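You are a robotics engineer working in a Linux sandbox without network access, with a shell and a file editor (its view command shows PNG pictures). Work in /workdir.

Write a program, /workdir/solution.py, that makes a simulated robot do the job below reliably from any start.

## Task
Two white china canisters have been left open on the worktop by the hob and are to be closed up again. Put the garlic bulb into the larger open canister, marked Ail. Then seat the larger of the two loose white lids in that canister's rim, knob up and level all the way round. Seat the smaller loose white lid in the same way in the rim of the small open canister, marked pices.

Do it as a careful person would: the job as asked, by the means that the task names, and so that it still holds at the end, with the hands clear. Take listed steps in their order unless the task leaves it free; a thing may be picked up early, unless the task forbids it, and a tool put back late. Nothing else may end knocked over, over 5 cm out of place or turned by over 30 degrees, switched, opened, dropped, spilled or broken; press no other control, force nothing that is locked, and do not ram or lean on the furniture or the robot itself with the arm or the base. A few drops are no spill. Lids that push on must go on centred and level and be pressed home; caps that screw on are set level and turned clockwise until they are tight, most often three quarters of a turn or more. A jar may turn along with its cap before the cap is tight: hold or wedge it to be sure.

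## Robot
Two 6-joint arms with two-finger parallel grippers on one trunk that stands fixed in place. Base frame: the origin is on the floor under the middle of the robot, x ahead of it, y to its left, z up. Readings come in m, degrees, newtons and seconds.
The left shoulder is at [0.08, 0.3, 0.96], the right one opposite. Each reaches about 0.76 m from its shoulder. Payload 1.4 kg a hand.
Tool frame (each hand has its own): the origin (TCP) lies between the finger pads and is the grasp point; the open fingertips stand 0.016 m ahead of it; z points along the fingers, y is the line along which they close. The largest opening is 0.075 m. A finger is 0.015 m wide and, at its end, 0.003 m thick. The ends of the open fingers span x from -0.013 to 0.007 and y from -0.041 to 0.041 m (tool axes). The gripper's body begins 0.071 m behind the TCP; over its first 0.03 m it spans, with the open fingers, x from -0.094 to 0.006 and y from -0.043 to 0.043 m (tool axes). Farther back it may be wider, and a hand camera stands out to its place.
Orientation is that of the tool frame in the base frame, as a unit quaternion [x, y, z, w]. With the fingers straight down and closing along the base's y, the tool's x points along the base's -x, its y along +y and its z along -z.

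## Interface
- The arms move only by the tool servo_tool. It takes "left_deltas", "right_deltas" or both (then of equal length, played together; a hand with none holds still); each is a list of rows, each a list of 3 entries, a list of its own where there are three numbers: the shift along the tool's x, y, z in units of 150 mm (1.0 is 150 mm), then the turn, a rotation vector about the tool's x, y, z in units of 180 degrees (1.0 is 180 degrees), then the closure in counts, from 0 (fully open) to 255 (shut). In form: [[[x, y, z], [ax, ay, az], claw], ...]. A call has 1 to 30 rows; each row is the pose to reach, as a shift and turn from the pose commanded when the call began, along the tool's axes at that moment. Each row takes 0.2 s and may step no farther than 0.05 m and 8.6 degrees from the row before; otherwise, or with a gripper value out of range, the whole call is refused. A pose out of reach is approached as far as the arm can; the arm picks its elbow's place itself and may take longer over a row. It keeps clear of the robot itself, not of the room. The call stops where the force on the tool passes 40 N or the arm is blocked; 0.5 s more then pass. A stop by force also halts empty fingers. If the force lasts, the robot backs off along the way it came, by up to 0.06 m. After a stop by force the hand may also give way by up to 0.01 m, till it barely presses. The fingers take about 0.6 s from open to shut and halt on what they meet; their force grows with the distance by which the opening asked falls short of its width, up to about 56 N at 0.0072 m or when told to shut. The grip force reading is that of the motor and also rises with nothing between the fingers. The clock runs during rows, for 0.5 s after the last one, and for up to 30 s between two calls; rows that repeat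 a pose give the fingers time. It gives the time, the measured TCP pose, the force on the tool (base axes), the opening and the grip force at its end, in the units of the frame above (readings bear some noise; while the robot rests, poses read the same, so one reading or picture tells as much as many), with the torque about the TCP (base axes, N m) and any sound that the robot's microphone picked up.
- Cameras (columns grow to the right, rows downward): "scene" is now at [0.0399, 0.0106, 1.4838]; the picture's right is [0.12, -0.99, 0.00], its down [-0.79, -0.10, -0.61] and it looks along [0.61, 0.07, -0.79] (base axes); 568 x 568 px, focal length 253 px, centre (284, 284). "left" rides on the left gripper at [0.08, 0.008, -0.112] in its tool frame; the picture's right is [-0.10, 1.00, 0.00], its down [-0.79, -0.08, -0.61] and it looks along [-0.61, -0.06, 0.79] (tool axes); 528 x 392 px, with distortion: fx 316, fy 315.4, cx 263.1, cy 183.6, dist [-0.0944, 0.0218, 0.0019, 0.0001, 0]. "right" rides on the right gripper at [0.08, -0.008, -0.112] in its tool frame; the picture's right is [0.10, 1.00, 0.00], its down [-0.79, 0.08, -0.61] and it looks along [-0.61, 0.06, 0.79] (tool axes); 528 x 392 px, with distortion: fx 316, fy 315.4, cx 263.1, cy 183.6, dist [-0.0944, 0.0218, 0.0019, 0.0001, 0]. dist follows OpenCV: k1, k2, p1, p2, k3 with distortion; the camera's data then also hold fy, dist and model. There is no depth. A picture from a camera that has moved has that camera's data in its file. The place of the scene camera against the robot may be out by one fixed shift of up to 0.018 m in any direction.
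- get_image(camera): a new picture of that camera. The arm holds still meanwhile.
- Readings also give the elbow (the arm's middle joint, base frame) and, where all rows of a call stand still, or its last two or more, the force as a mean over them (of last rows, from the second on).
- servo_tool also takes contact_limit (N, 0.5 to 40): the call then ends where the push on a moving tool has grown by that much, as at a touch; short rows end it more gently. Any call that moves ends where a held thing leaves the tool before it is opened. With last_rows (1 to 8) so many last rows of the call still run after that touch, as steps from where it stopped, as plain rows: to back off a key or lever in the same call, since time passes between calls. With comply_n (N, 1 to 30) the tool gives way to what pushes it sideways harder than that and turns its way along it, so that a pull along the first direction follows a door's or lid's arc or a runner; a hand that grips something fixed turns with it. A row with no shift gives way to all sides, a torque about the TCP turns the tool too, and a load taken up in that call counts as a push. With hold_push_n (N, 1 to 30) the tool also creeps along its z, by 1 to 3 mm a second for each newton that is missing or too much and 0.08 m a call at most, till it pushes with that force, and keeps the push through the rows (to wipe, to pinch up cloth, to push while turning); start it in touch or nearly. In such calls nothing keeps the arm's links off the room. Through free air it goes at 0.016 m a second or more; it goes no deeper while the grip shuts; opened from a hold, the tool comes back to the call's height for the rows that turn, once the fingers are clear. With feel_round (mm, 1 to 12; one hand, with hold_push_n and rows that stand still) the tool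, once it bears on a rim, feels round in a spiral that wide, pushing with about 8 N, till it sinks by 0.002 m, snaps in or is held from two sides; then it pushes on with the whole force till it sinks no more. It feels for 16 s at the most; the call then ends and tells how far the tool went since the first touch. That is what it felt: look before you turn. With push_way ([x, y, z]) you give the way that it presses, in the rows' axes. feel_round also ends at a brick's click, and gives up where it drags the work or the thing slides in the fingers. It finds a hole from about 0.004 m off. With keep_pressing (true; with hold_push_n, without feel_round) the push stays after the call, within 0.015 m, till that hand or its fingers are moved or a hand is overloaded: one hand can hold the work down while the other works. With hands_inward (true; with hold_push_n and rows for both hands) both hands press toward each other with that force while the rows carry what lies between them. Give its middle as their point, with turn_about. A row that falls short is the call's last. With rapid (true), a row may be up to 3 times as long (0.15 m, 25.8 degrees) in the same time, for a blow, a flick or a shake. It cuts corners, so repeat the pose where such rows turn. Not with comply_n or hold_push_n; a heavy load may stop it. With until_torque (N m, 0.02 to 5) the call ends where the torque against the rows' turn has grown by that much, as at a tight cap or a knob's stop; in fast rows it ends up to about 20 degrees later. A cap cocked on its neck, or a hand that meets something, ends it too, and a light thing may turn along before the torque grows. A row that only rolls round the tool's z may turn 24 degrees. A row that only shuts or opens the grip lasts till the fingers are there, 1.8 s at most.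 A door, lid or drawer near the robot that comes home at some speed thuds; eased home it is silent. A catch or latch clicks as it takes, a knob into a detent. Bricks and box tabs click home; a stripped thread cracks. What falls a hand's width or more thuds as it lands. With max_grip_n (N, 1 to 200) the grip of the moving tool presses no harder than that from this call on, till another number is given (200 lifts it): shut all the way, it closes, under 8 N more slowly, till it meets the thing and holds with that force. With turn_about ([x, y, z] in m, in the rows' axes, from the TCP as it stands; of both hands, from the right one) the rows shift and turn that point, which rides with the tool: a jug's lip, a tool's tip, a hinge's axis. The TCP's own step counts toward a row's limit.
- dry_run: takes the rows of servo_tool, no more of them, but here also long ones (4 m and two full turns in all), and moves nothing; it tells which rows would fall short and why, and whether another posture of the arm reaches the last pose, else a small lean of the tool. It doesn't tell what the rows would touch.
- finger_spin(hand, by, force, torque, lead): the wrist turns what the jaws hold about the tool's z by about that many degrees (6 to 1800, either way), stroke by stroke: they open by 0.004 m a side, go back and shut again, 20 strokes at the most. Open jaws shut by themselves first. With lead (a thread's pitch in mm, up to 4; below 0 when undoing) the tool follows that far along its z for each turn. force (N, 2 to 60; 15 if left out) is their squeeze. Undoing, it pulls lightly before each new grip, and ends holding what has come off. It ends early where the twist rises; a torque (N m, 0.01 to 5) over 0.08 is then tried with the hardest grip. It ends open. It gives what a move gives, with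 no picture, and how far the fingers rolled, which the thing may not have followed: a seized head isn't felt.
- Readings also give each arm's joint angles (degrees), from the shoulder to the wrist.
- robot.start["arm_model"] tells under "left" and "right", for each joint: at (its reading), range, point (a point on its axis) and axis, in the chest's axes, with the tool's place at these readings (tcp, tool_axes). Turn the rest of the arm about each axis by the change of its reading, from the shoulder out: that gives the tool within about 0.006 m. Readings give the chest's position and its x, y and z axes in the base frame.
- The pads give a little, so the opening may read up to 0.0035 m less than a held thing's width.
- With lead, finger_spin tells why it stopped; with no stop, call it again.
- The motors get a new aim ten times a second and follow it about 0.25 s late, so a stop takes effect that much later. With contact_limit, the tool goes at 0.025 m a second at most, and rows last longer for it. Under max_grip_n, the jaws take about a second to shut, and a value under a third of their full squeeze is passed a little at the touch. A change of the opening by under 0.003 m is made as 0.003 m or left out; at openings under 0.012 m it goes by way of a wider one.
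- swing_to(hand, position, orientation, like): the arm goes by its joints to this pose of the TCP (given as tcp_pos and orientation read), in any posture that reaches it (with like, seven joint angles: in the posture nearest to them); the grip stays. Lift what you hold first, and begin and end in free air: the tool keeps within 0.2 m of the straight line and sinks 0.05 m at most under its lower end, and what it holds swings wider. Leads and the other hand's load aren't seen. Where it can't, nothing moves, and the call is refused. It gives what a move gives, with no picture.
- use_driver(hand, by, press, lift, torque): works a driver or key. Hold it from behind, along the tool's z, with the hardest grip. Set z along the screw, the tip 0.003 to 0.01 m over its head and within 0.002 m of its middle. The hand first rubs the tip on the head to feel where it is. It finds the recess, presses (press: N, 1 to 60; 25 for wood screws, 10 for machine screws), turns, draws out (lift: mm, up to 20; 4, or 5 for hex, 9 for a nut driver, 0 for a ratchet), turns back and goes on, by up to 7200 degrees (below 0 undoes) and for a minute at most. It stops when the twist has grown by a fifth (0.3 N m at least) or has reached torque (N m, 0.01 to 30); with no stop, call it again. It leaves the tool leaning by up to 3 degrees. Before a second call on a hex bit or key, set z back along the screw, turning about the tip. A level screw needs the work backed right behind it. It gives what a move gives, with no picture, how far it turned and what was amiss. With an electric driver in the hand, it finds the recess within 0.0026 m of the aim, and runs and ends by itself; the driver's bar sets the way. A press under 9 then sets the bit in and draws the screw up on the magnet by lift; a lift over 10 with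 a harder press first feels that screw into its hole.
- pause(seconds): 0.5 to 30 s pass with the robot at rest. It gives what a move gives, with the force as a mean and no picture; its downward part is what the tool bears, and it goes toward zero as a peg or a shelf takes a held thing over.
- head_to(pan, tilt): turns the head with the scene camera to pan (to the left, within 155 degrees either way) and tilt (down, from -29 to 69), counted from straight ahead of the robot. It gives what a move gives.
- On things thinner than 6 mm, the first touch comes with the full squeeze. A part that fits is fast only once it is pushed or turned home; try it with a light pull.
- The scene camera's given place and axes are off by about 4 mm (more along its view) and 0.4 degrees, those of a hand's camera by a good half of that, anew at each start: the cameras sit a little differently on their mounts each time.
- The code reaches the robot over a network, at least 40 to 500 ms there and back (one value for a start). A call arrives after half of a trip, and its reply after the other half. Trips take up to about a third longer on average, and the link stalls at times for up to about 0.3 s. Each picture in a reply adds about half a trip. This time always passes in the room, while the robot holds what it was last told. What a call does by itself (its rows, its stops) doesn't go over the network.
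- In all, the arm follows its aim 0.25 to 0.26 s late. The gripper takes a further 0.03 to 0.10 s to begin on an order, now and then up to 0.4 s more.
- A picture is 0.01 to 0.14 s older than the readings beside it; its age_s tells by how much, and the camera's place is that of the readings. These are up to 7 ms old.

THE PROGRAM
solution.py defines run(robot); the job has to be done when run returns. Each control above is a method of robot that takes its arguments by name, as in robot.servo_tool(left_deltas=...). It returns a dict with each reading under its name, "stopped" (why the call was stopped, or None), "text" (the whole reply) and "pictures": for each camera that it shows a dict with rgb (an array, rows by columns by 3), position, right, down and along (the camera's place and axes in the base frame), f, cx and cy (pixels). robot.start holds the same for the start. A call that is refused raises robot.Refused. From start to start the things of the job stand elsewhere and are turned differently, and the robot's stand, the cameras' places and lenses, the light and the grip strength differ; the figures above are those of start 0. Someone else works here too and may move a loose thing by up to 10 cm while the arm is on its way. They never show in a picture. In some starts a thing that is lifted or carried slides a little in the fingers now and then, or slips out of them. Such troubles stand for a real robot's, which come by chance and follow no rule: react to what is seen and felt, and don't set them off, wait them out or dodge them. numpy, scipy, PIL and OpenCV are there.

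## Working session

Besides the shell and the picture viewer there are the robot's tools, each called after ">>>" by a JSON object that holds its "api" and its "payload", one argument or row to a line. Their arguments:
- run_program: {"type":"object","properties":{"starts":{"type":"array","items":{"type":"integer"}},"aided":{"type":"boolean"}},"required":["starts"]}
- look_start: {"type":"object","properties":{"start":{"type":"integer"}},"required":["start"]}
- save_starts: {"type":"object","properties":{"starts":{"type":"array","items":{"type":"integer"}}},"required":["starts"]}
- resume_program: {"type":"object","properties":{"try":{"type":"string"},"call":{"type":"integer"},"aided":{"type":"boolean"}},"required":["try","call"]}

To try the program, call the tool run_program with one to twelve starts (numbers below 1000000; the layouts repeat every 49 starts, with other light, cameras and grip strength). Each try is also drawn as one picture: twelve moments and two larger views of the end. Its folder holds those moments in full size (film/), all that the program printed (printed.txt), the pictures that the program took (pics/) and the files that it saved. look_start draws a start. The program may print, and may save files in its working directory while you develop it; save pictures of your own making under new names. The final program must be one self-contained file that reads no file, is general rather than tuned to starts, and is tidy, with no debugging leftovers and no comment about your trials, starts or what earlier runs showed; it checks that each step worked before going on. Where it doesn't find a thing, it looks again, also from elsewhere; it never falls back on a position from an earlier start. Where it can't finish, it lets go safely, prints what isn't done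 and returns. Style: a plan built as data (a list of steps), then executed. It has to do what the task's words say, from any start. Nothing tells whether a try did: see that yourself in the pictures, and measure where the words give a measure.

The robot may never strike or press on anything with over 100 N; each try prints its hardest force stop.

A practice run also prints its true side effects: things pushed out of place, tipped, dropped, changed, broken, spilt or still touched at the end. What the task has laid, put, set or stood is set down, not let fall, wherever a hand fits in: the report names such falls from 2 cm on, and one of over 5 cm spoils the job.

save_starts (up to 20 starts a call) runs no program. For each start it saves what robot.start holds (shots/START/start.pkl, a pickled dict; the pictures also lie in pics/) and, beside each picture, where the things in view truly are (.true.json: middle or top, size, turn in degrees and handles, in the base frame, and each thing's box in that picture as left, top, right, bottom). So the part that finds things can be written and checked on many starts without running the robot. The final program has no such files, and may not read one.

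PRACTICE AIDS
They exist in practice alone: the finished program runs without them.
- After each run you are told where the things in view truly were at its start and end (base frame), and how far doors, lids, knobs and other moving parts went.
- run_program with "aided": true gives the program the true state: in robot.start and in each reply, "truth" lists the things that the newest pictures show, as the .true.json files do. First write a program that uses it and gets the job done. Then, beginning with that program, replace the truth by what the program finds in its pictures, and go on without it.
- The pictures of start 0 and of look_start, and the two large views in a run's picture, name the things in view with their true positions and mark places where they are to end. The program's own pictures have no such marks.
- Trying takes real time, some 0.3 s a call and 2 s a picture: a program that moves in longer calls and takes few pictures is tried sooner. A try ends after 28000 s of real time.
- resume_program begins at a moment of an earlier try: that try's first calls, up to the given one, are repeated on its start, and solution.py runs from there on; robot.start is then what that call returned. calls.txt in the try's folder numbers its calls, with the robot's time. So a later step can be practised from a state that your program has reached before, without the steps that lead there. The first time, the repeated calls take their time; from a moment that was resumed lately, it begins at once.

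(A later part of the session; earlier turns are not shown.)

```bash
cd /workdir/dev; ls; wc -l p*.py; cat p1_head.py p2_things.py
```

```text
bundle.py
dbg.py
e1.py
e2.py
e3.py
e4.py
e5.py
explib.py
fake.py
hooks.py
kin.py
mk.sh
mont.py
p1_head.py
p2_things.py
p3_vision.py
p4_scene.py
p5_arm.py
p6_hand.py
p7_room.py
p8_job.py
rp.py
t.sh
v.sh
vis0.py
x1.py
x2.py
x3.py
xl.py
   49 p1_head.py
   97 p2_things.py
  247 p3_vision.py
   94 p4_scene.py
   65 p5_arm.py
  191 p6_hand.py
  136 p7_room.py
  507 p8_job.py
 1386 total
"""Put the garlic into its canister and seat the lids on the two open canisters."""
import itertools
import math
from collections import namedtuple

import cv2
import numpy as np
from scipy.linalg import block_diag
from scipy.spatial.transform import Rotation

WORKTOP = 0.9
UP = np.array([0.0, 0.0, 1.0])


class Trouble(Exception):
    """A step can't go on as it was planned."""


def rot(axis, degrees):
    c, s = math.cos(math.radians(degrees)), math.sin(math.radians(degrees))
    return np.array({"x": [[1, 0, 0], [0, c, -s], [0, s, c]],
                     "y": [[c, 0, s], [0, 1, 0], [-s, 0, c]],
                     "z": [[c, -s, 0], [s, c, 0], [0, 0, 1]]}[axis], float)


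def turn(vector):
    return Rotation.from_rotvec(vector).as_matrix()


def turn_of(R):
    return Rotation.from_matrix(R).as_rotvec()


def angle_between(A, B):
    return math.degrees(math.acos(min(1.0, max(-1.0, (np.sum(A * B) - 1) / 2))))


def yaw_of(R):
    return math.degrees(math.atan2(R[1, 0] - R[0, 1], R[0, 0] + R[1, 1]))


def wrap(degrees, period):
    return (degrees + period / 2) % period - period / 2


def norm(v):
    return float(np.linalg.norm(v))


# ---------------------------------------------------------------- the things and their shapes

def lathe(profile, corners, power=3.0):
    """Corner points of a convex body with a rounded-square section; profile is (radius, height) pairs."""
    t = np.arange(corners) * 2 * np.pi / corners
    ring = np.c_[np.cos(t), np.sin(t)]
    ring /= (np.sum(np.abs(ring) ** power, axis=1) ** (1 / power))[:, None]
    return np.concatenate([np.c_[ring * r, np.full(corners, z)] for r, z in profile])


PLUG_DEPTH = 0.006
KNOB_HEIGHT = 0.031


def lid_parts(radius, foot=0.0, power=3.0):
    dome = [(radius, PLUG_DEPTH), (radius, 0.0097), (0.6 * radius, 0.016), (0.0076, 0.02)]
    knob = [(0.0076, 0.02), (0.011, 0.0316), (0.0046, 0.0365)]
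    return [lathe(profile, 20, power) + foot * UP for profile in (dome, knob)]


def barrel(radius, height, power=3.0):
    return lathe([(0.853 * radius, 0.0), (radius, 0.18 * height), (radius, 0.73 * height),
                  (0.857 * radius, height)], 28, power)


class Thing:
    """Convex parts that stand at p (the middle of the foot), turned by R."""

    def __init__(self, name, kind, radius, height, parts, mouth=None, plug=None):
        self.name, self.kind, self.radius, self.height = name, kind, radius, height
        self.parts, self.mouth, self.plug = parts, mouth, plug
        self.square = name != "salt canister" and kind != "bulb"
        self.p, self.R, self.yaw_doubt = None, np.eye(3), 5.0
        self.match = self.shown = 0.0

    def stand(self, x, y, yaw=0.0):
        self.p, self.R = np.array([x, y, WORKTOP]), rot("z", yaw)

    def at(self, height):
        return self.p + height * self.R[:, 2]

    def bodies(self, eye):
        """The corners of the parts that make the outline from there; a lid's plug shows from below."""
        below = self.plug is not None and (eye - self.p) @ self.R[:, 2] < PLUG_DEPTH + 0.005
        return [self.p + part @ self.R.T for part in self.parts + [self.plug] * int(below)]

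    def blocks(self):
        """Upright blocks (radius, top) that hold the thing."""
        return {"lid": [(self.radius, 0.012), (0.6 * self.radius, 0.019), (0.011, self.height)],
                "bulb": [(self.radius, 0.036), (0.008, self.height)]}.get(self.kind, [(self.radius, self.height)])

    def close_with(self, lid):
        self.parts = self.parts + [(lid.p - self.p + part @ lid.R.T) @ self.R for part in lid.parts]
        self.kind, self.mouth, self.height = "closed", None, self.height + lid.height - PLUG_DEPTH

    @property
    def raised(self):
        return self.p[2] > WORKTOP + 0.03

    @property
    def yaw(self):
        return yaw_of(self.R)

    @property
    def lean(self):
        return math.degrees(math.acos(min(1.0, self.R[2, 2])))


def poses_of(movers):
    return [(mover.p, mover.R) for mover in movers]


def restore(movers, poses):
    for mover, pose in zip(movers, poses):
        mover.p, mover.R = pose


def make_things():
    def canister(name, radius, height):
        mouth = lathe([(0.853 * radius - 0.0043, height)], 28)
        return Thing(name, "canister", radius, height, [barrel(radius, height)], mouth)

    def lid(name, radius):
        plug = lathe([(0.68 * radius, 0.0), (0.68 * radius, PLUG_DEPTH)], 20)
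        return Thing(name, "lid", radius, 0.037, lid_parts(radius), plug=plug)

    bulb = [(0.017, 0.0), (0.023, 0.003), (0.027, 0.009), (0.028, 0.015), (0.0255, 0.023), (0.019, 0.03),
            (0.008, 0.036)]
    stem = [(0.005, 0.036), (0.0035, 0.05)]
    things = [canister("large canister", 0.055, 0.11), canister("small canister", 0.038, 0.088),
              lid("large lid", 0.0484), lid("small lid", 0.0333),
              Thing("garlic", "bulb", 0.028, 0.051, [lathe(bulb, 20, 2.0), lathe(stem, 8, 2.0)]),
              Thing("salt canister", "closed", 0.05, 0.141,
                    [barrel(0.05, 0.11, 2.0)] + lid_parts(0.044, 0.11 - PLUG_DEPTH, 2.0))]
    return {thing.name: thing for thing in things}
```

```bash
cd /workdir/dev; cat p5_arm.py p6_hand.py
```

```text
# ---------------------------------------------------------------- the arm's reach

SIDE = {"left": 1.0, "right": -1.0}
UPPER_ARM, FOREARM, FOREARM_BEND = 0.264, math.hypot(0.06, 0.245), math.atan2(0.06, 0.245)
WRIST_LINK = 0.074
WRIST = np.array([-0.044, 0.0, -0.1663])


def arm_foot(side):
    return np.array([0.06, 0.3 * SIDE[side], 0.96])


def bearing(side, point):
    way = np.asarray(point)[:2] - arm_foot(side)[:2]
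    return math.degrees(math.atan2(way[1], way[0]))


def aim(heading, tilt, roll=0.0):
    """Tool axes with the fingers tilted from straight down toward the heading."""
    return rot("z", heading) @ rot("y", 180.0 - tilt) @ rot("z", roll)


def home_pose(side):
    p = np.array([0.33, 0.35 * SIDE[side], 1.10])
    return p, aim(bearing(side, p), 35)


def lookout_pose(side):
    p = np.array([0.38, 0.2 * SIDE[side], 1.12])
    return p, aim(bearing(side, p), 24)


def solve_arm(side, p, R):
    """For a tool pose: the joint angles, the places of elbow and wrist joint, and the reach to spare."""
    wrist = p + R @ WRIST
    swing = math.radians(bearing(side, wrist))
    out = np.array([math.cos(swing), math.sin(swing), 0.0])
    across = np.array([-out[1], out[0], 0.0])
    sideways = float(R[:, 2] @ across)
    link = R[:, 2] - sideways * across
    link /= norm(link) + 1e-12
    shoulder, joint = arm_foot(side) + 0.02 * out, wrist - WRIST_LINK * link
    r, z = (joint - shoulder) @ out, joint[2] - shoulder[2]
    bend = math.acos(max(-1.0, min(1.0, (r * r + z * z - UPPER_ARM ** 2 - FOREARM ** 2) / (2 * UPPER_ARM * FOREARM))))
    lift = math.atan2(r, z) - math.atan2(FOREARM * math.sin(bend), UPPER_ARM + FOREARM * math.cos(bend))
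    pitch = math.atan2(link @ out, link[2]) % (2 * math.pi)
    under = math.cos(pitch) * out - math.sin(pitch) * UP
    roll = math.atan2(-R[:, 1] @ under, R[:, 0] @ under)
    q = np.degrees([swing, lift, bend + FOREARM_BEND, pitch - lift - bend - FOREARM_BEND,
                    math.asin(max(-1.0, min(1.0, sideways))), roll])
    elbow = shoulder + UPPER_ARM * (math.sin(lift) * out + math.cos(lift) * UP)
    return q, (elbow, joint), UPPER_ARM + FOREARM - math.hypot(r, z)


def arm_pose(side, q):
    """The tool pose at joint angles as solve_arm gives them."""
    out = rot("z", q[0])[:, 0]
    lift, fore, pitch = np.radians(np.cumsum(q[1:4]))
    wrist = arm_foot(side) + 0.02 * out
    for length, angle in ((UPPER_ARM, lift), (FOREARM, fore - FOREARM_BEND), (WRIST_LINK, pitch)):
        wrist = wrist + length * (math.sin(angle) * out + math.cos(angle) * UP)
    R = rot("z", q[0]) @ rot("y", math.degrees(pitch)) @ rot("x", -q[4]) @ rot("z", q[5])
    return wrist - R @ WRIST, R


# ---------------------------------------------------------------- a hand

FULL_OPENING = 0.075
FINGER_EDGE = np.array([(-0.044, 0.0, -0.0391), (-0.0303, 0.0, -0.0191), (-0.0159, 0.0, 0.0029),
                        (-0.0039, 0.0, 0.0156), (0.0021, 0.0022, 0.0226), (0.0051, 0.0036, 0.0181),
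                        (0.0051, 0.0067, -0.0021), (0.0051, 0.0134, -0.0221), (0.0051, 0.0222, -0.0421),
                        (0.0051, 0.026, -0.058), (-0.03, 0.0, -0.07)])
# Degrees by which friction leaves each joint behind its order, turning backward and forward.
LAG = np.array([[-0.12, -1.1, -0.5, -0.55, -0.2, -0.3], [0.12, 0.6, 0.6, 0.5, 0.2, 0.3]])


def straight(first, last, step, degrees):
    """Poses along the straight way from one pose to another, in steps no longer than these."""
    (p, R), shift, way = first, last[0] - first[0], turn_of(first[1].T @ last[1])
    count = max(1, math.ceil(max(norm(shift) / step, math.degrees(norm(way)) / degrees)))
    return [(p + shift * k / count, R @ turn(way * k / count)) for k in range(1, count + 1)]


def closure_for(opening):
    return round(255 * (1 - opening / FULL_OPENING))


class Hand:
    """One arm. Poses are where the pictures show the tool to be, among the things as the head places them."""

    def __init__(self, robot, side):
        self.robot, self.side = robot, side
        self.shift, self.twist, self.head_error, self.sighted = np.zeros(3), np.eye(3), np.zeros(3), None
        self.closure, self.load, self.load_pose, self.grip = 0, None, None, None
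        self.lag, self.order_known, self.taken_from = LAG.copy(), True, None
        self.note(robot.start)
        self.order = p, R = self.read
        camera = View(robot.start["pictures"][side])
        self.mount = R.T @ (camera.p - p), R.T @ camera.R
        self.mount_error, self.mount_weight = np.zeros(3), np.eye(3) / 0.004 ** 2

    def note(self, reply):
        self.read = (np.array(reply[self.side + "_tcp_pos"], float),
                     Rotation.from_quat(reply[self.side + "_orientation"]).as_matrix())
        self.opening = reply[self.side + "_opening"]
        self.force = np.array(reply[self.side + "_force"], float)

    def true(self, p, R):
        return p + R @ WRIST + self.shift - R @ self.twist @ WRIST, R @ self.twist

    def as_read(self, p, R):
        return p + R @ WRIST - self.shift - R @ self.twist.T @ WRIST, R @ self.twist.T

    @property
    def pose(self):
        return self.true(*self.read)

    @property
    def parked(self):
        return norm(self.pose[0] - home_pose(self.side)[0]) < 0.05

    def spare(self, p, R):
        """The reach that is left at a pose, truly or as the arm reads it, whichever is less."""
        return min(solve_arm(self.side, *pose)[2] for pose in ((p - self.head_error, R), self.as_read(p, R)))

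    def is_at(self, p, flat, high):
        off = self.pose[0] - p
        return norm(off[:2]) < flat and abs(off[2]) < high

    @property
    def doubt(self):
        """How far the pose may be off, as a share of what a long move brings."""
        if self.sighted is None:
            return 1.6
        return min(1.0, 0.15 + norm(self.read[0] - self.sighted[0]) / 0.4 + angle_between(self.read[1], self.sighted[1]) / 90)

    def send(self, poses, **options):
        """Order poses (as the arm reads them), one a row; gives the reason for a stop, or None."""
        orders = [order for pair in zip([self.order] + poses, poses) for order in straight(*pair, 0.048, 8.4)]
        for first in range(0, len(orders), 30):
            (p, R), part = self.order, orders[first:first + 30]
            rows = [[(R.T @ (q - p) / 0.15).tolist(), (turn_of(R.T @ S) / math.pi).tolist(), self.closure]
                    for q, S in part]
            reply = self.robot.servo_tool(**{self.side + "_deltas": rows}, **options)
            self.note(reply)
            self.order = part[-1]
            stopped = reply["stopped"] or ("out of reach" if "out of reach" in reply["text"] else None)
            if stopped:
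                self.order, self.order_known = self.read, False
                return stopped
        return None

    def paced(self, path):
        """Joint angles along a path, slowed where the elbow is nearly straight: there the tool trails the readings."""
        angles = np.array([solve_arm(self.side, *pose)[0] for pose in [self.read] + path])
        pace = np.interp(np.minimum(angles[1:, 2], angles[:-1, 2]), (35, 45, 65, 85), (0.6, 1.2, 5, 12))
        counts = (np.abs(np.diff(angles[:, 2])) / pace).astype(int) + 1
        return [q for a, b, count in zip(angles, angles[1:], counts) for q in np.linspace(a, b, count + 1)[1:]]

    def follow(self, path, learning=0.0):
        """Move through poses (as the arm reads them), with each joint ordered ahead by its lag."""
        last, way, orders = solve_arm(self.side, *self.read)[0], np.zeros(6), []
        for q in self.paced(path):
            way, last = np.clip(way + (q - last) / (0.3 * LAG[1]), -1, 1), q
            ahead = q + self.lag.mean(0) + way * (self.lag[1] - self.lag[0]) / 2
            ahead[2] = max(ahead[2], 21.0)
            orders.append(arm_pose(self.side, ahead))
        stopped = self.send(orders + orders[-1:])
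        missing = last - solve_arm(self.side, *self.read)[0]
        if not stopped and not self.order_known and len(path) > 3:
            self.order, self.order_known = arm_pose(self.side, ahead - missing), True
        elif not stopped:
            self.lag = np.clip(self.lag + learning * missing * [way < -0.9, way > 0.9], LAG - 0.6, LAG + 0.6)
        return stopped

    def nudge(self, p, R, learning=0.4):
        """Move straight to a pose, slowing down toward its end."""
        goal = self.as_read(p, R)
        path = straight(self.read, goal, 0.015, 5)
        return self.follow(path[:-1] + straight(([self.read] + path)[-2], goal, 0.004, 1.5), learning)

    def set_opening(self, opening, rows=3, **options):
        self.closure = closure_for(opening)
        return self.send([self.order] * rows, **options)

    def fingers(self):
        return [(FINGER_EDGE + (0, self.opening / 2, 0)) * (1, way, 1) for way in (-1, 1)]

    def find_mount(self, view):
        """Learn where the camera sits on the hand from the outline of the fingers."""
        light = cv2.GaussianBlur(np.log(view.rgb.mean(2) + 25), (0, 0), 0.8)
        steps = np.arange(0.1, 8, 0.2)
        k, share = steps.astype(int), (steps % 1)[:, None]
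        error, view.R = self.mount_error, self.mount[1]
        for reach in (14, 10, 6, 4, 3):
            view.p = self.mount[0] + error
            points, normals = [], []
            for way, edge in zip((-1, 1), self.fingers()):
                run = view.project(edge[k + 1]) - view.project(edge[k])
                points.append(edge[k] * (1 - share) + edge[k + 1] * share)
                normals.append(way * np.c_[run[:, 1], -run[:, 0]] / np.linalg.norm(run, axis=1)[:, None])
            points, normals = np.concatenate(points), np.concatenate(normals)
            offset, plain = seek_edges(light, view.project(points), normals, reach, np.negative, 0.05, 0.3)
            rows, weight = -view.slopes(points, normals), plain / (1 + (offset / (0.4 * reach)) ** 2) / 4
            known = rows.T @ (rows * weight[:, None])
            error = error + np.linalg.solve(known + self.mount_weight, rows.T @ (weight * offset)
                                            - self.mount_weight @ (error - self.mount_error))
        if np.mean((plain > 0.3) & (np.abs(offset) < 1.2)) > 0.6:
            self.mount_error, self.mount_weight = error, self.mount_weight + known

    def picture(self):
        """A picture from this hand, its camera placed truly, with the gripper masked out."""
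        view = View(self.robot.get_image(camera=self.side)["pictures"][self.side])
        R = view.R @ self.mount[1].T
        self.read = view.p - R @ self.mount[0], R
        if self.load is None and self.opening > 0.07:
            self.find_mount(view)
        view.p, view.R = self.mount[0] + self.mount_error, self.mount[1]
        view.cover([view.project(edge) for edge in self.fingers()], 5)
        view.open[int(view.project(np.array([0.008, 0.0, -0.056]))[1]) - 5:] = 0
        p, R = self.pose
        view.p, view.R = p + R @ view.p, R @ view.R
        return view

    def learn(self, view):
        """Take over a camera pose that was fitted to a picture."""
        R = view.R @ self.mount[1].T
        p = view.p - R @ (self.mount[0] + self.mount_error)
        self.twist = self.read[1].T @ R
        self.shift = p + R @ WRIST - self.read[0] - self.read[1] @ WRIST
        self.sighted = self.read

    def carry_along(self):
        if self.load is not None:
            p, R = self.pose
            self.load.p, self.load.R = p + R @ self.load_pose[0], R @ self.load_pose[1]

    def take(self, thing):
        """Note how a thing lies in the fingers, which hold it midway between them."""
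        p, R = self.pose
        aside = (thing.at(self.grip.height) - p) @ R[:, 1]
        self.load, self.load_pose = thing, (R.T @ (thing.p - p) - (0, aside, 0), R.T @ thing.R)

    def load_leeway(self):
        """How the load may have slid and swung in the fingers."""
        (_, R), thing = self.pose, self.load
        slides = [np.r_[size * axis, 0, 0, 0] for size, axis in zip((0.003, 0.0005, 0.003), R.T)]
        axes, arm = (R[:, 1], thing.R[:, 2], np.cross(R[:, 1], thing.R[:, 2])), thing.p - thing.at(self.grip.height)
        swings = [math.radians(size) * np.r_[np.cross(axis, arm), axis] for size, axis in zip((7, 5, 2), axes)]
        return np.array(slides + swings).T

    def bringing(self, place, R, spot=(0.0, 0.0, 0.0)):
        """Where the TCP has to be, at axes R, for a spot of the held thing to lie at a place."""
        return place - R @ (self.load_pose[0] + self.load_pose[1] @ spot)
```

```bash
cd /workdir/dev; cat p7_room.py p8_job.py
```

```text
# ---------------------------------------------------------------- room for a hand, and ways through it

LANE = 0.41
TILTS = (20, 28, 35, 41, 46, 50, 53, 56, 59, 62, 65, 68, 72, 76, 80, 84, 88)
CRUISE = [(0.46, 1.08, 50), (0.38, 1.10, 42), (0.30, 1.11, 35), (0.50, 1.12, 65), (0.40, 1.15, 60)]


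def hand_balls(hand, opening):
    """Balls (x, y, z, radius in the tool's axes) that hold the fingers, the gripper and its camera."""
    half = opening / 2
    paired = [(0.0, half + 0.002, 0.014, 0.005), (-0.003, half + 0.003, 0.002, 0.008),
              (-0.008, half + 0.005, -0.014, 0.013), (-0.016, half + 0.006, -0.034, 0.021),
              (-0.005, half + 0.015, -0.048, 0.011), (-0.02, 0.03, -0.08, 0.028), (-0.07, 0.03, -0.08, 0.028)]
    balls = [(x, way * y, z, r) for x, y, z, r in paired for way in (-1, 1)]
    balls += [(-0.044, 0.0, z, 0.042) for z in (-0.125, -0.17, -0.22)]
    balls += [(0.08, 0.008 * SIDE[hand.side], -0.116, 0.016), (0.05, 0.0, -0.128, 0.014), (0.02, 0.0, -0.128, 0.014)]
    return np.array(balls)


def laden_balls(hand):
    """The balls of a hand as it is now, with those of its load."""
    balls = hand_balls(hand, max(hand.opening, FULL_OPENING * (1 - hand.closure / 255)))
    if hand.load is None:
        return balls
    thing, (p, R) = hand.load, hand.load_pose
    if thing.kind == "bulb":
        return np.vstack([balls, np.r_[p + 0.022 * R[:, 2], thing.radius]])
    return np.vstack([balls, np.c_[p + lathe([(thing.radius - 0.006, PLUG_DEPTH)], 12) @ R.T, np.full(12, 0.007)]])


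def room(poses, balls, things):
    """For each pose, the gap between the balls and the worktop, and between them and the things."""
    centres = np.array([p for p, _ in poses])[:, None] + balls[:, :3] @ np.array([R.T for _, R in poses])
    gaps = np.ones(centres.shape[:2])
    for thing in things:
        flat = np.abs((centres[..., :2] - thing.p[:2]) @ rot("z", thing.yaw)[:2, :2])
        power = 3 if thing.square else 2
        span = np.linalg.norm(flat, axis=2) + 1e-9
        stretch = span / (np.sum(flat ** power, 2) ** (1 / power) + 1e-9)
        for radius, top in thing.blocks():
            gaps = np.minimum(gaps, np.hypot(np.maximum(span - radius * stretch, 0),
                                             np.maximum(centres[..., 2] - thing.p[2] - top, 0)))
    lanes = np.maximum(LANE, np.array([abs(p[1]) for p, _ in poses]) + 0.07)[:, None]
    gaps = np.minimum(gaps, np.where(centres[..., 0] > 0.3, lanes + 0.03 - np.abs(centres[..., 1]), 1))
    return np.min(centres[..., 2] - WORKTOP - balls[:, 3], 1), np.min(gaps - balls[:, 3], 1)


def strain(hand, p, R):
    """How hard a pose is for the arm; infinite where it is out of reach."""
    q, spare = solve_arm(hand.side, *hand.as_read(p, R))[0], hand.spare(p, R)
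    if spare < 0.005 or abs(q[3]) > 86 or abs(q[4]) > 80 or abs(q[5]) > 110 or q[2] > 150:
        return math.inf
    return (max(0.0, 0.025 - spare) / 0.009) ** 2 + max(0.0, q[3] - 76) * 0.2 + (q[4] / 35) ** 2


def within_reach(hand, p, R):
    """The place, drawn back toward the arm as far as it has to be."""
    inward = -rot("z", bearing(hand.side, p))[:, 0]
    places = [p + back * inward for back in np.arange(0, 0.15, 0.001)]
    return next((q for q in places if hand.spare(q, R) > 0.0045), p)


def joint_path(side, *poses, step=0.04):
    """Poses, one a row, that turn the joints evenly from each of these to the next."""
    path = []
    for first, last in zip(poses, poses[1:]):
        a, b = solve_arm(side, *first)[0], solve_arm(side, *last)[0]
        coarse = [arm_pose(side, a + (b - a) * share) for share in np.linspace(0, 1, 5)]
        longest = max(max(norm(u[0] - v[0]) / step, angle_between(u[1], v[1]) / 7) for u, v in zip(coarse, coarse[1:]))
        count = math.ceil(4 * longest * math.pi / 2) + 1
        path += [arm_pose(side, a + (b - a) * (1 - math.cos(math.pi * k / count)) / 2) for k in range(1, count + 1)]
    return path


def find_route(hand, goal, things, margin=0.035):
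    """Orders that bring the hand to a pose, past the things with the margin or else with the widest gap."""
    balls, start, end = laden_balls(hand), hand.read, hand.as_read(*goal)

    def gaps(orders):
        return np.minimum(*room([hand.true(*order) for order in orders], balls, things))

    ends = [arm_foot(hand.side), hand.read[0], end[0]]
    first, last = (bearing(hand.side, p) for p in ends[1:])
    cruising = [[(np.r_[ends[0][:2] + r * rot("z", swing)[:2, 0], z], aim(swing, tilt)) for r, z, tilt in CRUISE]
                for swing in (first, (first + last) / 2, last)]
    detours = [[]] + [[via] for vias in zip(*cruising) for via in vias] + [[a, b] for a, _, b in zip(*cruising)]
    wanted, best = np.minimum(margin, gaps([start, end])), None
    for vias in detours:
        path = joint_path(hand.side, start, *vias, end)
        places = np.array([p for p, _ in path])
        needed = np.minimum(margin, np.minimum(*(gap - 0.002 + 0.15 * np.linalg.norm(places - p, axis=1)
                                                 for gap, p in zip(wanted, ends[1:]))))
        lack = max(0.0, np.max(needed - gaps(path)))
        if best is None or lack * 3000 + len(path) < best[0]:
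            best = lack * 3000 + len(path), path
        if lack == 0 and not vias:
            break
    return best[1]


def ways(hand, point, things, grip):
    """The headings and tilts that bring a grip to a point, and their costs."""
    base = bearing(hand.side, point)
    found = []
    for off, tilt in itertools.product(range(-60, 61, 6), TILTS):
        R = aim(base + off, tilt, grip.roll)
        cost = strain(hand, point - R @ grip.spot, R)
        if cost < math.inf:
            found.append((base + off, tilt, cost + abs(tilt - 42) / 25 + max(0, tilt - 66) / 4, R))
    if not found:
        return np.zeros((0, 3))
    balls = hand_balls(hand, grip.opening)
    floor, gap = room([(point - R @ grip.spot, R) for *_, R in found], balls, things)
    gap = np.minimum(gap, room([(point - R @ grip.spot - 0.03 * R[:, 2] + 0.015 * UP, R) for *_, R in found], balls, things)[1])
    rows = np.array([row[:3] for row in found])
    rows[:, 2] += np.maximum(0, 0.025 - gap) * 250 + np.maximum(0, 0.008 - floor) * 300
    return rows[(gap > 0.004) & (floor > 0.001)]


def misfit(lean, twist):
    """The cost of setting a lid down with its far edge raised by lean and turned out of line by twist."""
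    return (np.where(lean < 0, (lean / 2) ** 2, lean / 6 + (lean / 14) ** 2) + np.where(lean > 36, math.inf, 0)
            + (wrap(twist, 90) / 5) ** 2)


def best_pair(thing, takes, puts, spin, level=False):
    """The cheapest way to take a thing such that it can be put down turned by spin; gives cost and way."""
    if not len(takes) or not len(puts):
        return math.inf, None
    cost = takes[:, None, 2] + puts[:, 2]
    if thing.kind == "lid":
        lean = puts[:, 1] - takes[:, None, 1]
        cost = cost + misfit(-np.abs(lean) if level else lean, puts[:, 0] - takes[:, None, 0] - spin)
    return cost.min(), takes[cost.min(1).argmin(), :2]


# ---------------------------------------------------------------- the robot at its work

# A grip holds the point at that height of a thing's axis at that spot of the tool's frame.
Grip = namedtuple("Grip", "height spot roll opening force widths cost")
GRIPS = {"lid": [Grip(0.029, (0, 0, 0.002), 0, 0.048, 25, (0.011, 0.028), 0)],
         "bulb": [Grip(0.019, (0, 0, 0.002), 0, 0.075, 14, (0.035, 0.068), 0),
                  Grip(0.020, (0, 0, 0.008), 0, 0.075, 14, (0.035, 0.068), 2)]}
# Rolled aside, the hand's camera clears the worktop at a flatter tilt, which reaches farther.
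FAR_GRIPS = {"lid": [],
             "bulb": [Grip(height, (across, 0, 0.008), way * roll, opening, 14, (0.03, opening - 0.003), cost)
                      for height, across, roll, opening, cost in ((0.0225, 0.002, 25, 0.07, 5), (0.0228, 0.008, 35, 0.068, 7),
                                                                  (0.0244, 0.0127, 45, 0.066, 10), (0.0284, 0.0162, 55, 0.066, 14))
                      for way in (-1, 1)]}
Carry = namedtuple("Carry", "cost hand grip way spot")
STAGING_COST = 5
HEAD_TURNS = ((-25, -8), (25, -8), (0, 0))
ATTEMPTS = 8


class Job:
    def __init__(self, robot):
        self.robot = robot
        self.hands = [Hand(robot, side) for side in SIDE]
        self.things = make_things()
        self.stowed = []
        self.left_over = {}
        self.strictness = 0.004
        self.head = self.view = None

    def standing(self, *but):
        away = [hand.load for hand in self.hands] + list(but)
        return [t for t in self.things.values() if t.p is not None and t not in away]

    # -- seeing

    def survey(self, view=None, least=0.5):
        """Check all things in a picture, and seek those that aren't there; gives those not found."""
        if view is None:
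            view = self.head = View(self.robot.get_image(camera="scene")["pictures"]["scene"])
        held = [hand.load for hand in self.hands if hand.load is not None]
        known = held + [t for t in self.standing() if t.raised or still_there(view, t, self.standing(t) + held)]
        wanted = [t for t in self.things.values() if t not in known + self.stowed]
        found = find_standing(view, wanted, known, least)
        return [t for t in wanted if t not in found]

    def other_views(self):
        """Pictures from elsewhere: with the head turned, then from each free hand held high."""
        pan, tilt = self.robot.start["head pan, tilt"]
        for more_pan, more_tilt in HEAD_TURNS:
            self.robot.head_to(pan=pan + more_pan, tilt=tilt + more_tilt)
            yield None
        for hand in self.hands:
            if hand.load is None:
                yield self.look_out(hand)

    def look_out(self, hand):
        self.travel(hand, *lookout_pose(hand.side))
        self.look(hand)
        self.park(hand)
        return self.view

    def find(self, *needed):
        """Make sure of where these things stand, looking again from elsewhere if one isn't seen."""
        missing = [t for t in self.survey() if t in needed]
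        views = self.other_views()
        while missing:
            view = next(views, False)
            if view is False:
                return missing
            missing = [t for t in self.survey(view) if t in missing]
        return []

    def find_load(self, hand, view):
        """Fit a held thing anew, as it may have slid or swung in the fingers."""
        thing, (_, R), free = hand.load, hand.pose, {hand.load: hand.load_leeway()}
        held = thing.at(hand.grip.height)
        rate_outlines(view, [thing], (), 4)
        if thing.kind == "bulb" and thing.match > 0.5:
            return
        swung = [(held + S @ (thing.p - held) + depth * view.R[:, 2], S @ thing.R)
                 for S in (turn(math.radians(angle) * R[:, 1]) for angle in range(-28, 29, 7))
                 for depth in (-0.012, -0.006, 0, 0.006, 0.012)]
        fit_outlines(view, free)
        if thing.match < 0.75:
            fit_best(view, thing_starts(view, thing, (), swung, pixel_shifts(9, 54)), free)
        if thing.match > 0.55:
            hand.take(thing)
        hand.carry_along()

    def look(self, hand):
        """Fit the hand's camera and the things in its sight to a new picture; gives those that were seen."""
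        view = self.view = hand.picture()
        hand.carry_along()
        if hand.load is not None:
            self.find_load(hand, view)
            view.cover([contour(view, body, 9)[2] for body in hand.load.bodies(view.p)], 4)
        things, doubt = self.standing(), hand.doubt
        before = poses_of(things)
        free = {t: leeway(0.005, 0.003, 4, 5) if t.raised else leeway(0.003, 0, 0, t.yaw_doubt * t.square) for t in things}
        camera = doubt * leeway(0.01, 0.01, 2.5, 2.5), hand.pose[0] + hand.pose[1] @ WRIST, view.p, view.R
        _, yaw_doubts = fit_best(view, camera_starts(view, things, doubt), free, (), camera)
        seen = [t for t in things if t.match > (0.42 if t.kind == "bulb" else 0.5) and t.shown > 0.04]
        for thing, pose in zip(things, before):
            if thing in seen:
                thing.yaw_doubt = max(1.0, yaw_doubts[thing])
            else:
                thing.p, thing.R = pose
        if seen:
            hand.learn(view)
            hand.carry_along()
            self.share_errors()
        return seen

    def share_errors(self):
        """Put what the errors of the hands have in common down to the place of the head's camera."""
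        shifts = [hand.shift * (1, 1, 0) for hand in self.hands if hand.sighted is not None]
        for hand in self.hands:
            hand.head_error = np.sum(shifts, 0) / (len(shifts) + 0.3)
            if hand.sighted is None:
                hand.shift = hand.head_error

    def find_on_top(self, lid):
        """Seek a lid that lies askew on a canister, in the last picture from a hand."""
        view, others, pose = self.view, self.standing(lid), (lid.p, lid.R)
        ahead = view.R[:, 2] * (1, 1, 0) / norm(view.R[:2, 2])
        poses = [(lid.p + depth * ahead, turn(math.radians(lean) * axis) @ rot("z", lid.yaw + spin))
                 for depth in (-0.016, -0.008, 0, 0.008, 0.016) for spin in (-30, 0, 30)
                 for axis in (ahead, np.cross(UP, ahead)) for lean in (-12, 0, 12)]
        fit_best(view, thing_starts(view, lid, others, poses, pixel_shifts(45, 24)), {lid: leeway(0.005, 0.004, 6, 12)}, others)
        if lid.match < 0.5:
            lid.p, lid.R = pose
        return lid.match >= 0.5

    def see(self, hand, thing):
        seen = thing in self.look(hand)
        if thing.raised and thing.match < 0.85:
            seen = self.find_on_top(thing)
        if not seen:
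            if thing.raised:
                thing.p = None
            raise Trouble(f"the {hand.side} hand doesn't see the {thing.name} where it was")

    # -- moving

    def check_move(self, hand, stopped):
        hand.carry_along()
        if hand.load is not None and hand.opening < hand.grip.widths[0]:
            lost = self.release(hand)
            lost.p = None
            raise Trouble(f"the {lost.name} slipped out of the {hand.side} hand")
        if stopped and "out of reach" not in stopped and "held thing" not in stopped:
            raise Trouble(f"the {hand.side} hand {stopped}")

    def travel(self, hand, p, R):
        p, hand.lag = within_reach(hand, p, R), LAG.copy()
        for _ in range(2):
            stopped = hand.follow(find_route(hand, (p, R), self.standing()))
            self.check_move(hand, stopped)
            if not stopped:
                break

    def settle(self, hand, p, R, flat=0.002, high=0.004, tries=3):
        """Move straight to a pose, and again while it is missed by more than that sideways or in height."""
        p = within_reach(hand, p, R)
        for _ in range(tries):
            if not hand.is_at(p, flat, high) or angle_between(hand.pose[1], R) > 2.5:
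< truncated lines 303-348 >
...) + max(0.0, 0.04 - hand.spare(p, R)) * 60 + less / 16 + back * 12 + lift * 8
                         + max(0.0, -sight[1] / sight[2] - 0.25) * 25)
        costs += np.maximum(0, 0.04 - np.minimum(*room(poses, laden_balls(hand), self.standing()))) * 400
        if costs.min() == math.inf:
            raise Trouble(f"the {hand.side} hand can't get a view of the {thing.name}")
        self.travel(hand, *poses[costs.argmin()])
        self.see(hand, thing)

    # -- planning

    def takes(self, hand, thing, grip, point=None):
        point = thing.at(grip.height) if point is None else point
        others = [t for t in self.standing(thing) if norm(t.p[:2] - point[:2]) > 0.03]
        return ways(hand, point, others, grip) + (0, 0, grip.cost)

    def puts(self, hand, thing, grip, canister):
        point = canister.at(canister.height + (grip.height if thing.kind == "lid" else 0.015))
        return ways(hand, point, self.standing(thing, canister), grip)

    def free_spots(self, thing):
        """Bare places on the worktop, among the things, that both hands reach best."""
        x, y = np.meshgrid(np.arange(0.3, 0.76, 0.025), np.arange(-0.3, 0.36, 0.025))
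        spots = np.c_[x.ravel(), y.ravel(), np.full(x.size, WORKTOP)]
        disc = lathe([(r, 0.0) for r in (0.01, thing.radius, thing.radius + 0.03)], 12, 2.0)
        bare = sample(wood_of(self.head), self.head.project(spots[:, None] + disc)).mean(1) > 0.96
        places = [t.p for t in self.things.values() if t.p is not None] + [hand.taken_from for hand in self.hands]
        hull = cv2.convexHull(np.array([p[:2] for p in places if p is not None], np.float32))
        for k, spot in enumerate(spots):
            bare[k] &= cv2.pointPolygonTest(hull, spot[:2].tolist(), True) > -0.06
            bare[k] &= all(norm(spot[:2] - t.p[:2]) > 1.1 * (t.radius + thing.radius) + 0.02 for t in self.standing(thing))
        return sorted(spots[bare], key=lambda spot: max(norm(spot - arm_foot(side)) for side in SIDE))[:24]

    def plan_carry(self, thing, canister):
        """Which hand takes the thing, and how; by way of a spot on the worktop where that is much easier."""
        grips = GRIPS[thing.kind]
        takes = {(hand, grip): self.takes(hand, thing, grip) for hand in self.hands for grip in grips + FAR_GRIPS[thing.kind]}
        takes = {key: found for key, found in takes.items() if len(found)}
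        puts = {hand: self.puts(hand, thing, grips[0], canister) for hand in self.hands}
        plans = [Carry(math.inf, None, None, None, None)]
        for hand, grip in takes:
            if grip in grips:
                cost, way = best_pair(thing, takes[hand, grip], puts[hand], canister.yaw - thing.yaw)
                plans.append(Carry(cost, hand, grip, way, None))
        if min(plan.cost for plan in plans) > STAGING_COST + 3 and not thing.raised:
            first = sorted(takes, key=lambda key: takes[key][:, 2].min())[:2]
            for spot in self.free_spots(thing):
                there = {(hand, grip): self.takes(hand, thing, grip, spot + grip.height * UP)
                         for hand, grip in set(first) | {(hand, grips[0]) for hand in self.hands}}
                for yaw in range(0, 90, 15) if thing.square else (0,):
                    onward = min(best_pair(thing, there[hand, grips[0]], puts[hand], canister.yaw - yaw)[0]
                                 for hand in self.hands)
                    for hand, grip in first:
                        cost, way = best_pair(thing, takes[hand, grip], there[hand, grip], yaw - thing.yaw, level=True)
                        plans.append(Carry(cost + onward + STAGING_COST, hand, grip, way, (spot, yaw)))
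        best = min(plans, key=lambda plan: plan.cost)
        if best.cost == math.inf:
            raise Trouble(f"no hand can bring the {thing.name} to the {canister.name}")
        return best

    def way_to_put(self, hand, options, yaw=0.0, level=False):
        """The best of these headings and tilts for the thing as it lies in the hand."""
        if not len(options):
            raise Trouble(f"the {hand.side} hand can't reach where the {hand.load.name} goes")
        held = [aim(heading, tilt, hand.grip.roll) @ hand.load_pose[1] for heading, tilt, _ in options]
        lean = np.array([-math.degrees(math.asin(R[:, 2] @ rot("z", way[0])[:, 0])) for R, way in zip(held, options)])
        if hand.load.kind != "lid":
            k = np.argmin(options[:, 2] + level * np.abs(lean) / 4)
            return options[k, 0], options[k, 1]
        twist = wrap(np.array([yaw_of(R) for R in held]) - yaw, 90)
        k = np.argmin(options[:, 2] + misfit(-np.abs(lean) if level else lean, twist))
        return options[k, 0] - np.clip(twist[k], -3, 3), options[k, 1] - (lean[k] if abs(lean[k]) < 2.5 else 0)

    # -- handling

    def pick(self, thing, plan):
        hand, grip, (heading, tilt) = plan.hand, plan.grip, plan.way
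        hand.closure = 0
        self.come_near(hand, thing, thing.at(grip.height), heading, tilt, grip.roll)
        options = self.takes(hand, thing, grip)
        if not len(options):
            raise Trouble(f"the {hand.side} hand doesn't reach the {thing.name} that way")
        heading, tilt, _ = options[np.argmin(options[:, 2] + np.abs(options[:, :2] - plan.way) @ (0.4, 0.4))]
        R = aim(heading, tilt, grip.roll)

        def place():
            return thing.at(grip.height) - R @ grip.spot

        self.settle(hand, place() - 0.03 * R[:, 2] + 0.015 * UP, R, tries=1)
        self.see(hand, thing)
        if grip.opening < FULL_OPENING:
            hand.set_opening(grip.opening, rows=1)
        self.home_in(hand, thing, place, R, 0.002, 0.0025)
        hand.set_opening(0, rows=5, max_grip_n=grip.force)
        if not grip.widths[0] < hand.opening < grip.widths[1]:
            hand.set_opening(grip.opening)
            raise Trouble(f"the {hand.side} hand didn't get hold of the {thing.name}")
        hand.grip, hand.taken_from = grip, hand.taken_from if thing.raised else thing.p
        hand.take(thing)
        self.left_over.pop(thing, None)
        self.back_off(hand, back=0.005)
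        self.look(hand)

    def release(self, hand):
        """Note that a hand no longer holds its load, and over which canister it was, if any."""
        thing, hand.load = hand.load, None
        for canister in self.standing(thing):
            if canister.kind == "canister" and thing.raised and norm((thing.p - canister.p)[:2]) < canister.radius + 0.02:
                self.left_over[thing] = canister
        return thing

    def let_go(self, hand, opening):
        self.check_move(hand, hand.follow([hand.read]))
        self.release(hand)
        hand.set_opening(min(opening, hand.opening + 0.006), rows=2)
        hand.set_opening(opening, rows=2)

    def set_down(self, hand, spot, yaw):
        thing, grip = hand.load, hand.grip
        R = aim(*self.way_to_put(hand, self.takes(hand, thing, grip, spot + grip.height * UP), yaw, level=True), grip.roll)
        self.travel(hand, hand.bringing(spot + 0.04 * UP, R), R)
        self.look(hand)
        self.settle(hand, hand.bringing(spot + 0.01 * UP, R), R, 0.004, 0.004)
        self.look(hand)
        self.press(hand, hand.bringing(spot - 0.003 * UP, R), R)
        self.let_go(hand, grip.opening)
        thing.stand(*thing.p[:2], thing.yaw)
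        self.back_off(hand, lift=0.05, back=0.04)
        self.park(hand)

    def put_back(self, hand):
        """Set a hand's load down where it came from, or else on the first bare spot that the hand reaches."""
        thing, grip = hand.load, hand.grip
        for spot in [hand.taken_from] + self.free_spots(thing):
            if spot is not None and all(norm((spot - t.p)[:2]) > t.radius + thing.radius + 0.01 for t in self.standing()):
                if len(self.takes(hand, thing, grip, spot + grip.height * UP)):
                    return self.set_down(hand, spot, thing.yaw)
        raise Trouble(f"there is no place to set the {thing.name} down")

    def regroup(self):
        """Bring both hands clear of the things and out of the head's sight."""
        for hand in self.hands:
            if not hand.parked:
                if hand.load is None:
                    hand.set_opening(max(hand.opening, 0.05))
                self.back_off(hand)
                self.park(hand)

    def locate(self, thing, canister):
        """Find a thing and its canister; a thing that is nowhere else lies in or on the one it was left over."""
        missing = self.find(thing, canister)
        if missing == [thing] and thing in self.left_over:
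            under = self.left_over.pop(thing)
            if thing.kind == "lid":
                thing.p, thing.R = under.at(under.height - PLUG_DEPTH), under.R
                return
            if under is canister:
                self.stowed.append(thing)
                return
        if missing:
            raise Trouble(f"the {missing[0].name} isn't to be seen")

    def fetch(self, thing, canister):
        """Get a thing into a hand that can bring it to the canister; gives that hand."""
        for hand in self.hands:
            if hand.sighted is None:
                self.look_out(hand)
        for _ in range(3):
            hand = next((hand for hand in self.hands if hand.load is thing), None)
            if hand is None:
                plan = self.plan_carry(thing, canister)
                self.pick(thing, plan)
                if plan.spot is None:
                    return plan.hand
                self.set_down(plan.hand, *plan.spot)
            elif hand.grip in GRIPS[thing.kind] and len(self.puts(hand, thing, hand.grip, canister)):
                return hand
            else:
                self.put_back(hand)
            self.locate(thing, canister)
        raise Trouble(f"the {thing.name} didn't get to a hand that reaches the {canister.name}")

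    def drop_in(self, thing, canister):
        """Lower a thing into a canister as far as the fingers go, let go, and see that it is nowhere outside."""
        hand = self.fetch(thing, canister)

        def over(above):
            return hand.bringing(canister.at(canister.height + above), R, hand.grip.height * UP)

        def way():
            return self.way_to_put(hand, self.puts(hand, thing, hand.grip, canister))

        self.come_near(hand, canister, canister.at(canister.height + 0.03), *way())
        R = aim(*way())
        self.travel(hand, over(0.06), R)
        self.look(hand)
        R = aim(*way())
        self.home_in(hand, canister, lambda: over(0.033), R, 0.003, 0.005)
        self.press(hand, over(0.008), R)
        if not hand.is_at(over(0.008), 0.01, 0.012):
            raise Trouble(f"the {thing.name} didn't get into the mouth of the {canister.name}")
        self.let_go(hand, min(FULL_OPENING, hand.opening + 0.012))
        thing.p = None
        self.back_off(hand, lift=0.05, back=0.01)
        self.park(hand)
        if thing not in self.survey(least=0.65):
            raise Trouble(f"the {thing.name} lies outside the {canister.name}")
        self.stowed.append(thing)

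    def lay_on(self, hand, lid, canister):
        """Set a lid into a canister's rim; near edge first, where the arm's reach tilts it."""
        def edge_on(above):
            near, axes = -rot("z", heading)[:, 0], R @ hand.load_pose[1]
            edge = (near @ axes) * (1, 1, 0)
            slide = np.clip(0.008 * near @ axes[:, 2], 0, 0.0025)
            return hand.bringing(canister.at(canister.height + above) + (lid.radius - slide) * near, R,
                                 edge * lid.radius / norm(edge) + PLUG_DEPTH * UP)

        def way():
            return self.way_to_put(hand, self.puts(hand, lid, hand.grip, canister), canister.yaw)

        self.come_near(hand, canister, canister.at(canister.height + 0.045), *way())
        heading, tilt = way()
        R = aim(heading, tilt)
        self.travel(hand, edge_on(0.04), R)
        self.look(hand)
        heading, tilt = way()
        R = aim(heading, tilt)
        self.home_in(hand, canister, lambda: edge_on(0.017), R, 0.0015, 0.004)
        self.press(hand, edge_on(-0.003), R)
        if not hand.is_at(edge_on(0), 0.002, 0.003):
            self.press(hand, edge_on(-0.003) + (edge_on(0) - hand.pose[0]).clip(-0.008, 0.008) * (0.5, 0.5, 1), R)
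        self.let_go(hand, hand.grip.opening)
        lid.p, lid.R = canister.at(canister.height - PLUG_DEPTH), rot("z", lid.yaw)
        self.back_off(hand, lift=0.025, back=0.04)
        self.see(hand, lid)
        return heading, tilt

    def seat(self, lid, canister):
        """Put a lid on a canister, and see that it lies level in the rim."""
        hand = self.fetch(lid, canister)
        heading, tilt = self.lay_on(hand, lid, canister)
        self.come_near(hand, lid, lid.at(KNOB_HEIGHT) - 0.03 * rot("z", heading)[:, 0], heading, min(tilt, 55))
        off, allowed = lid.p - canister.at(canister.height - PLUG_DEPTH), self.strictness
        if (max(norm(off[:2]), abs(off[2])) > allowed or lid.lean > 1000 * allowed
                or abs(wrap(lid.yaw - canister.yaw, 90)) > 3000 * allowed):
            self.strictness += 0.001
            raise Trouble(f"the {lid.name} isn't seated true")
        canister.close_with(lid)
        lid.p = None
        self.stowed.append(lid)
        self.park(hand)

    # -- steps

    def work_through(self, step):
        thing, canister = self.things[step.thing], self.things[step.canister]
        self.strictness = 0.004
        for _ in range(ATTEMPTS):
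            try:
                self.regroup()
                self.locate(thing, canister)
                if thing not in self.stowed:
                    step.action(self, thing, canister)
            except (Trouble, self.robot.Refused) as trouble:
                print(f"{step.words}: {trouble}")
            if thing in self.stowed:
                return True
        return False

    def finish(self):
        """Set down whatever is still held, and bring the hands clear."""
        for _ in range(3):
            try:
                self.regroup()
                for hand in self.hands:
                    if hand.load is not None:
                        self.put_back(hand)
                return
            except (Trouble, self.robot.Refused) as trouble:
                print(f"clearing away: {trouble}")


Step = namedtuple("Step", "words thing canister action")
PLAN = [Step("put the garlic into the large canister", "garlic", "large canister", Job.drop_in),
        Step("seat the large lid on the large canister", "large lid", "large canister", Job.seat),
        Step("seat the small lid on the small canister", "small lid", "small canister", Job.seat)]


def run(robot):
    job = Job(robot)
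    job.raise_hands()
    for index, step in enumerate(PLAN):
        if not job.work_through(step):
            print("Not done:", "; ".join(left.words for left in PLAN[index:]))
            break
    job.finish()
```

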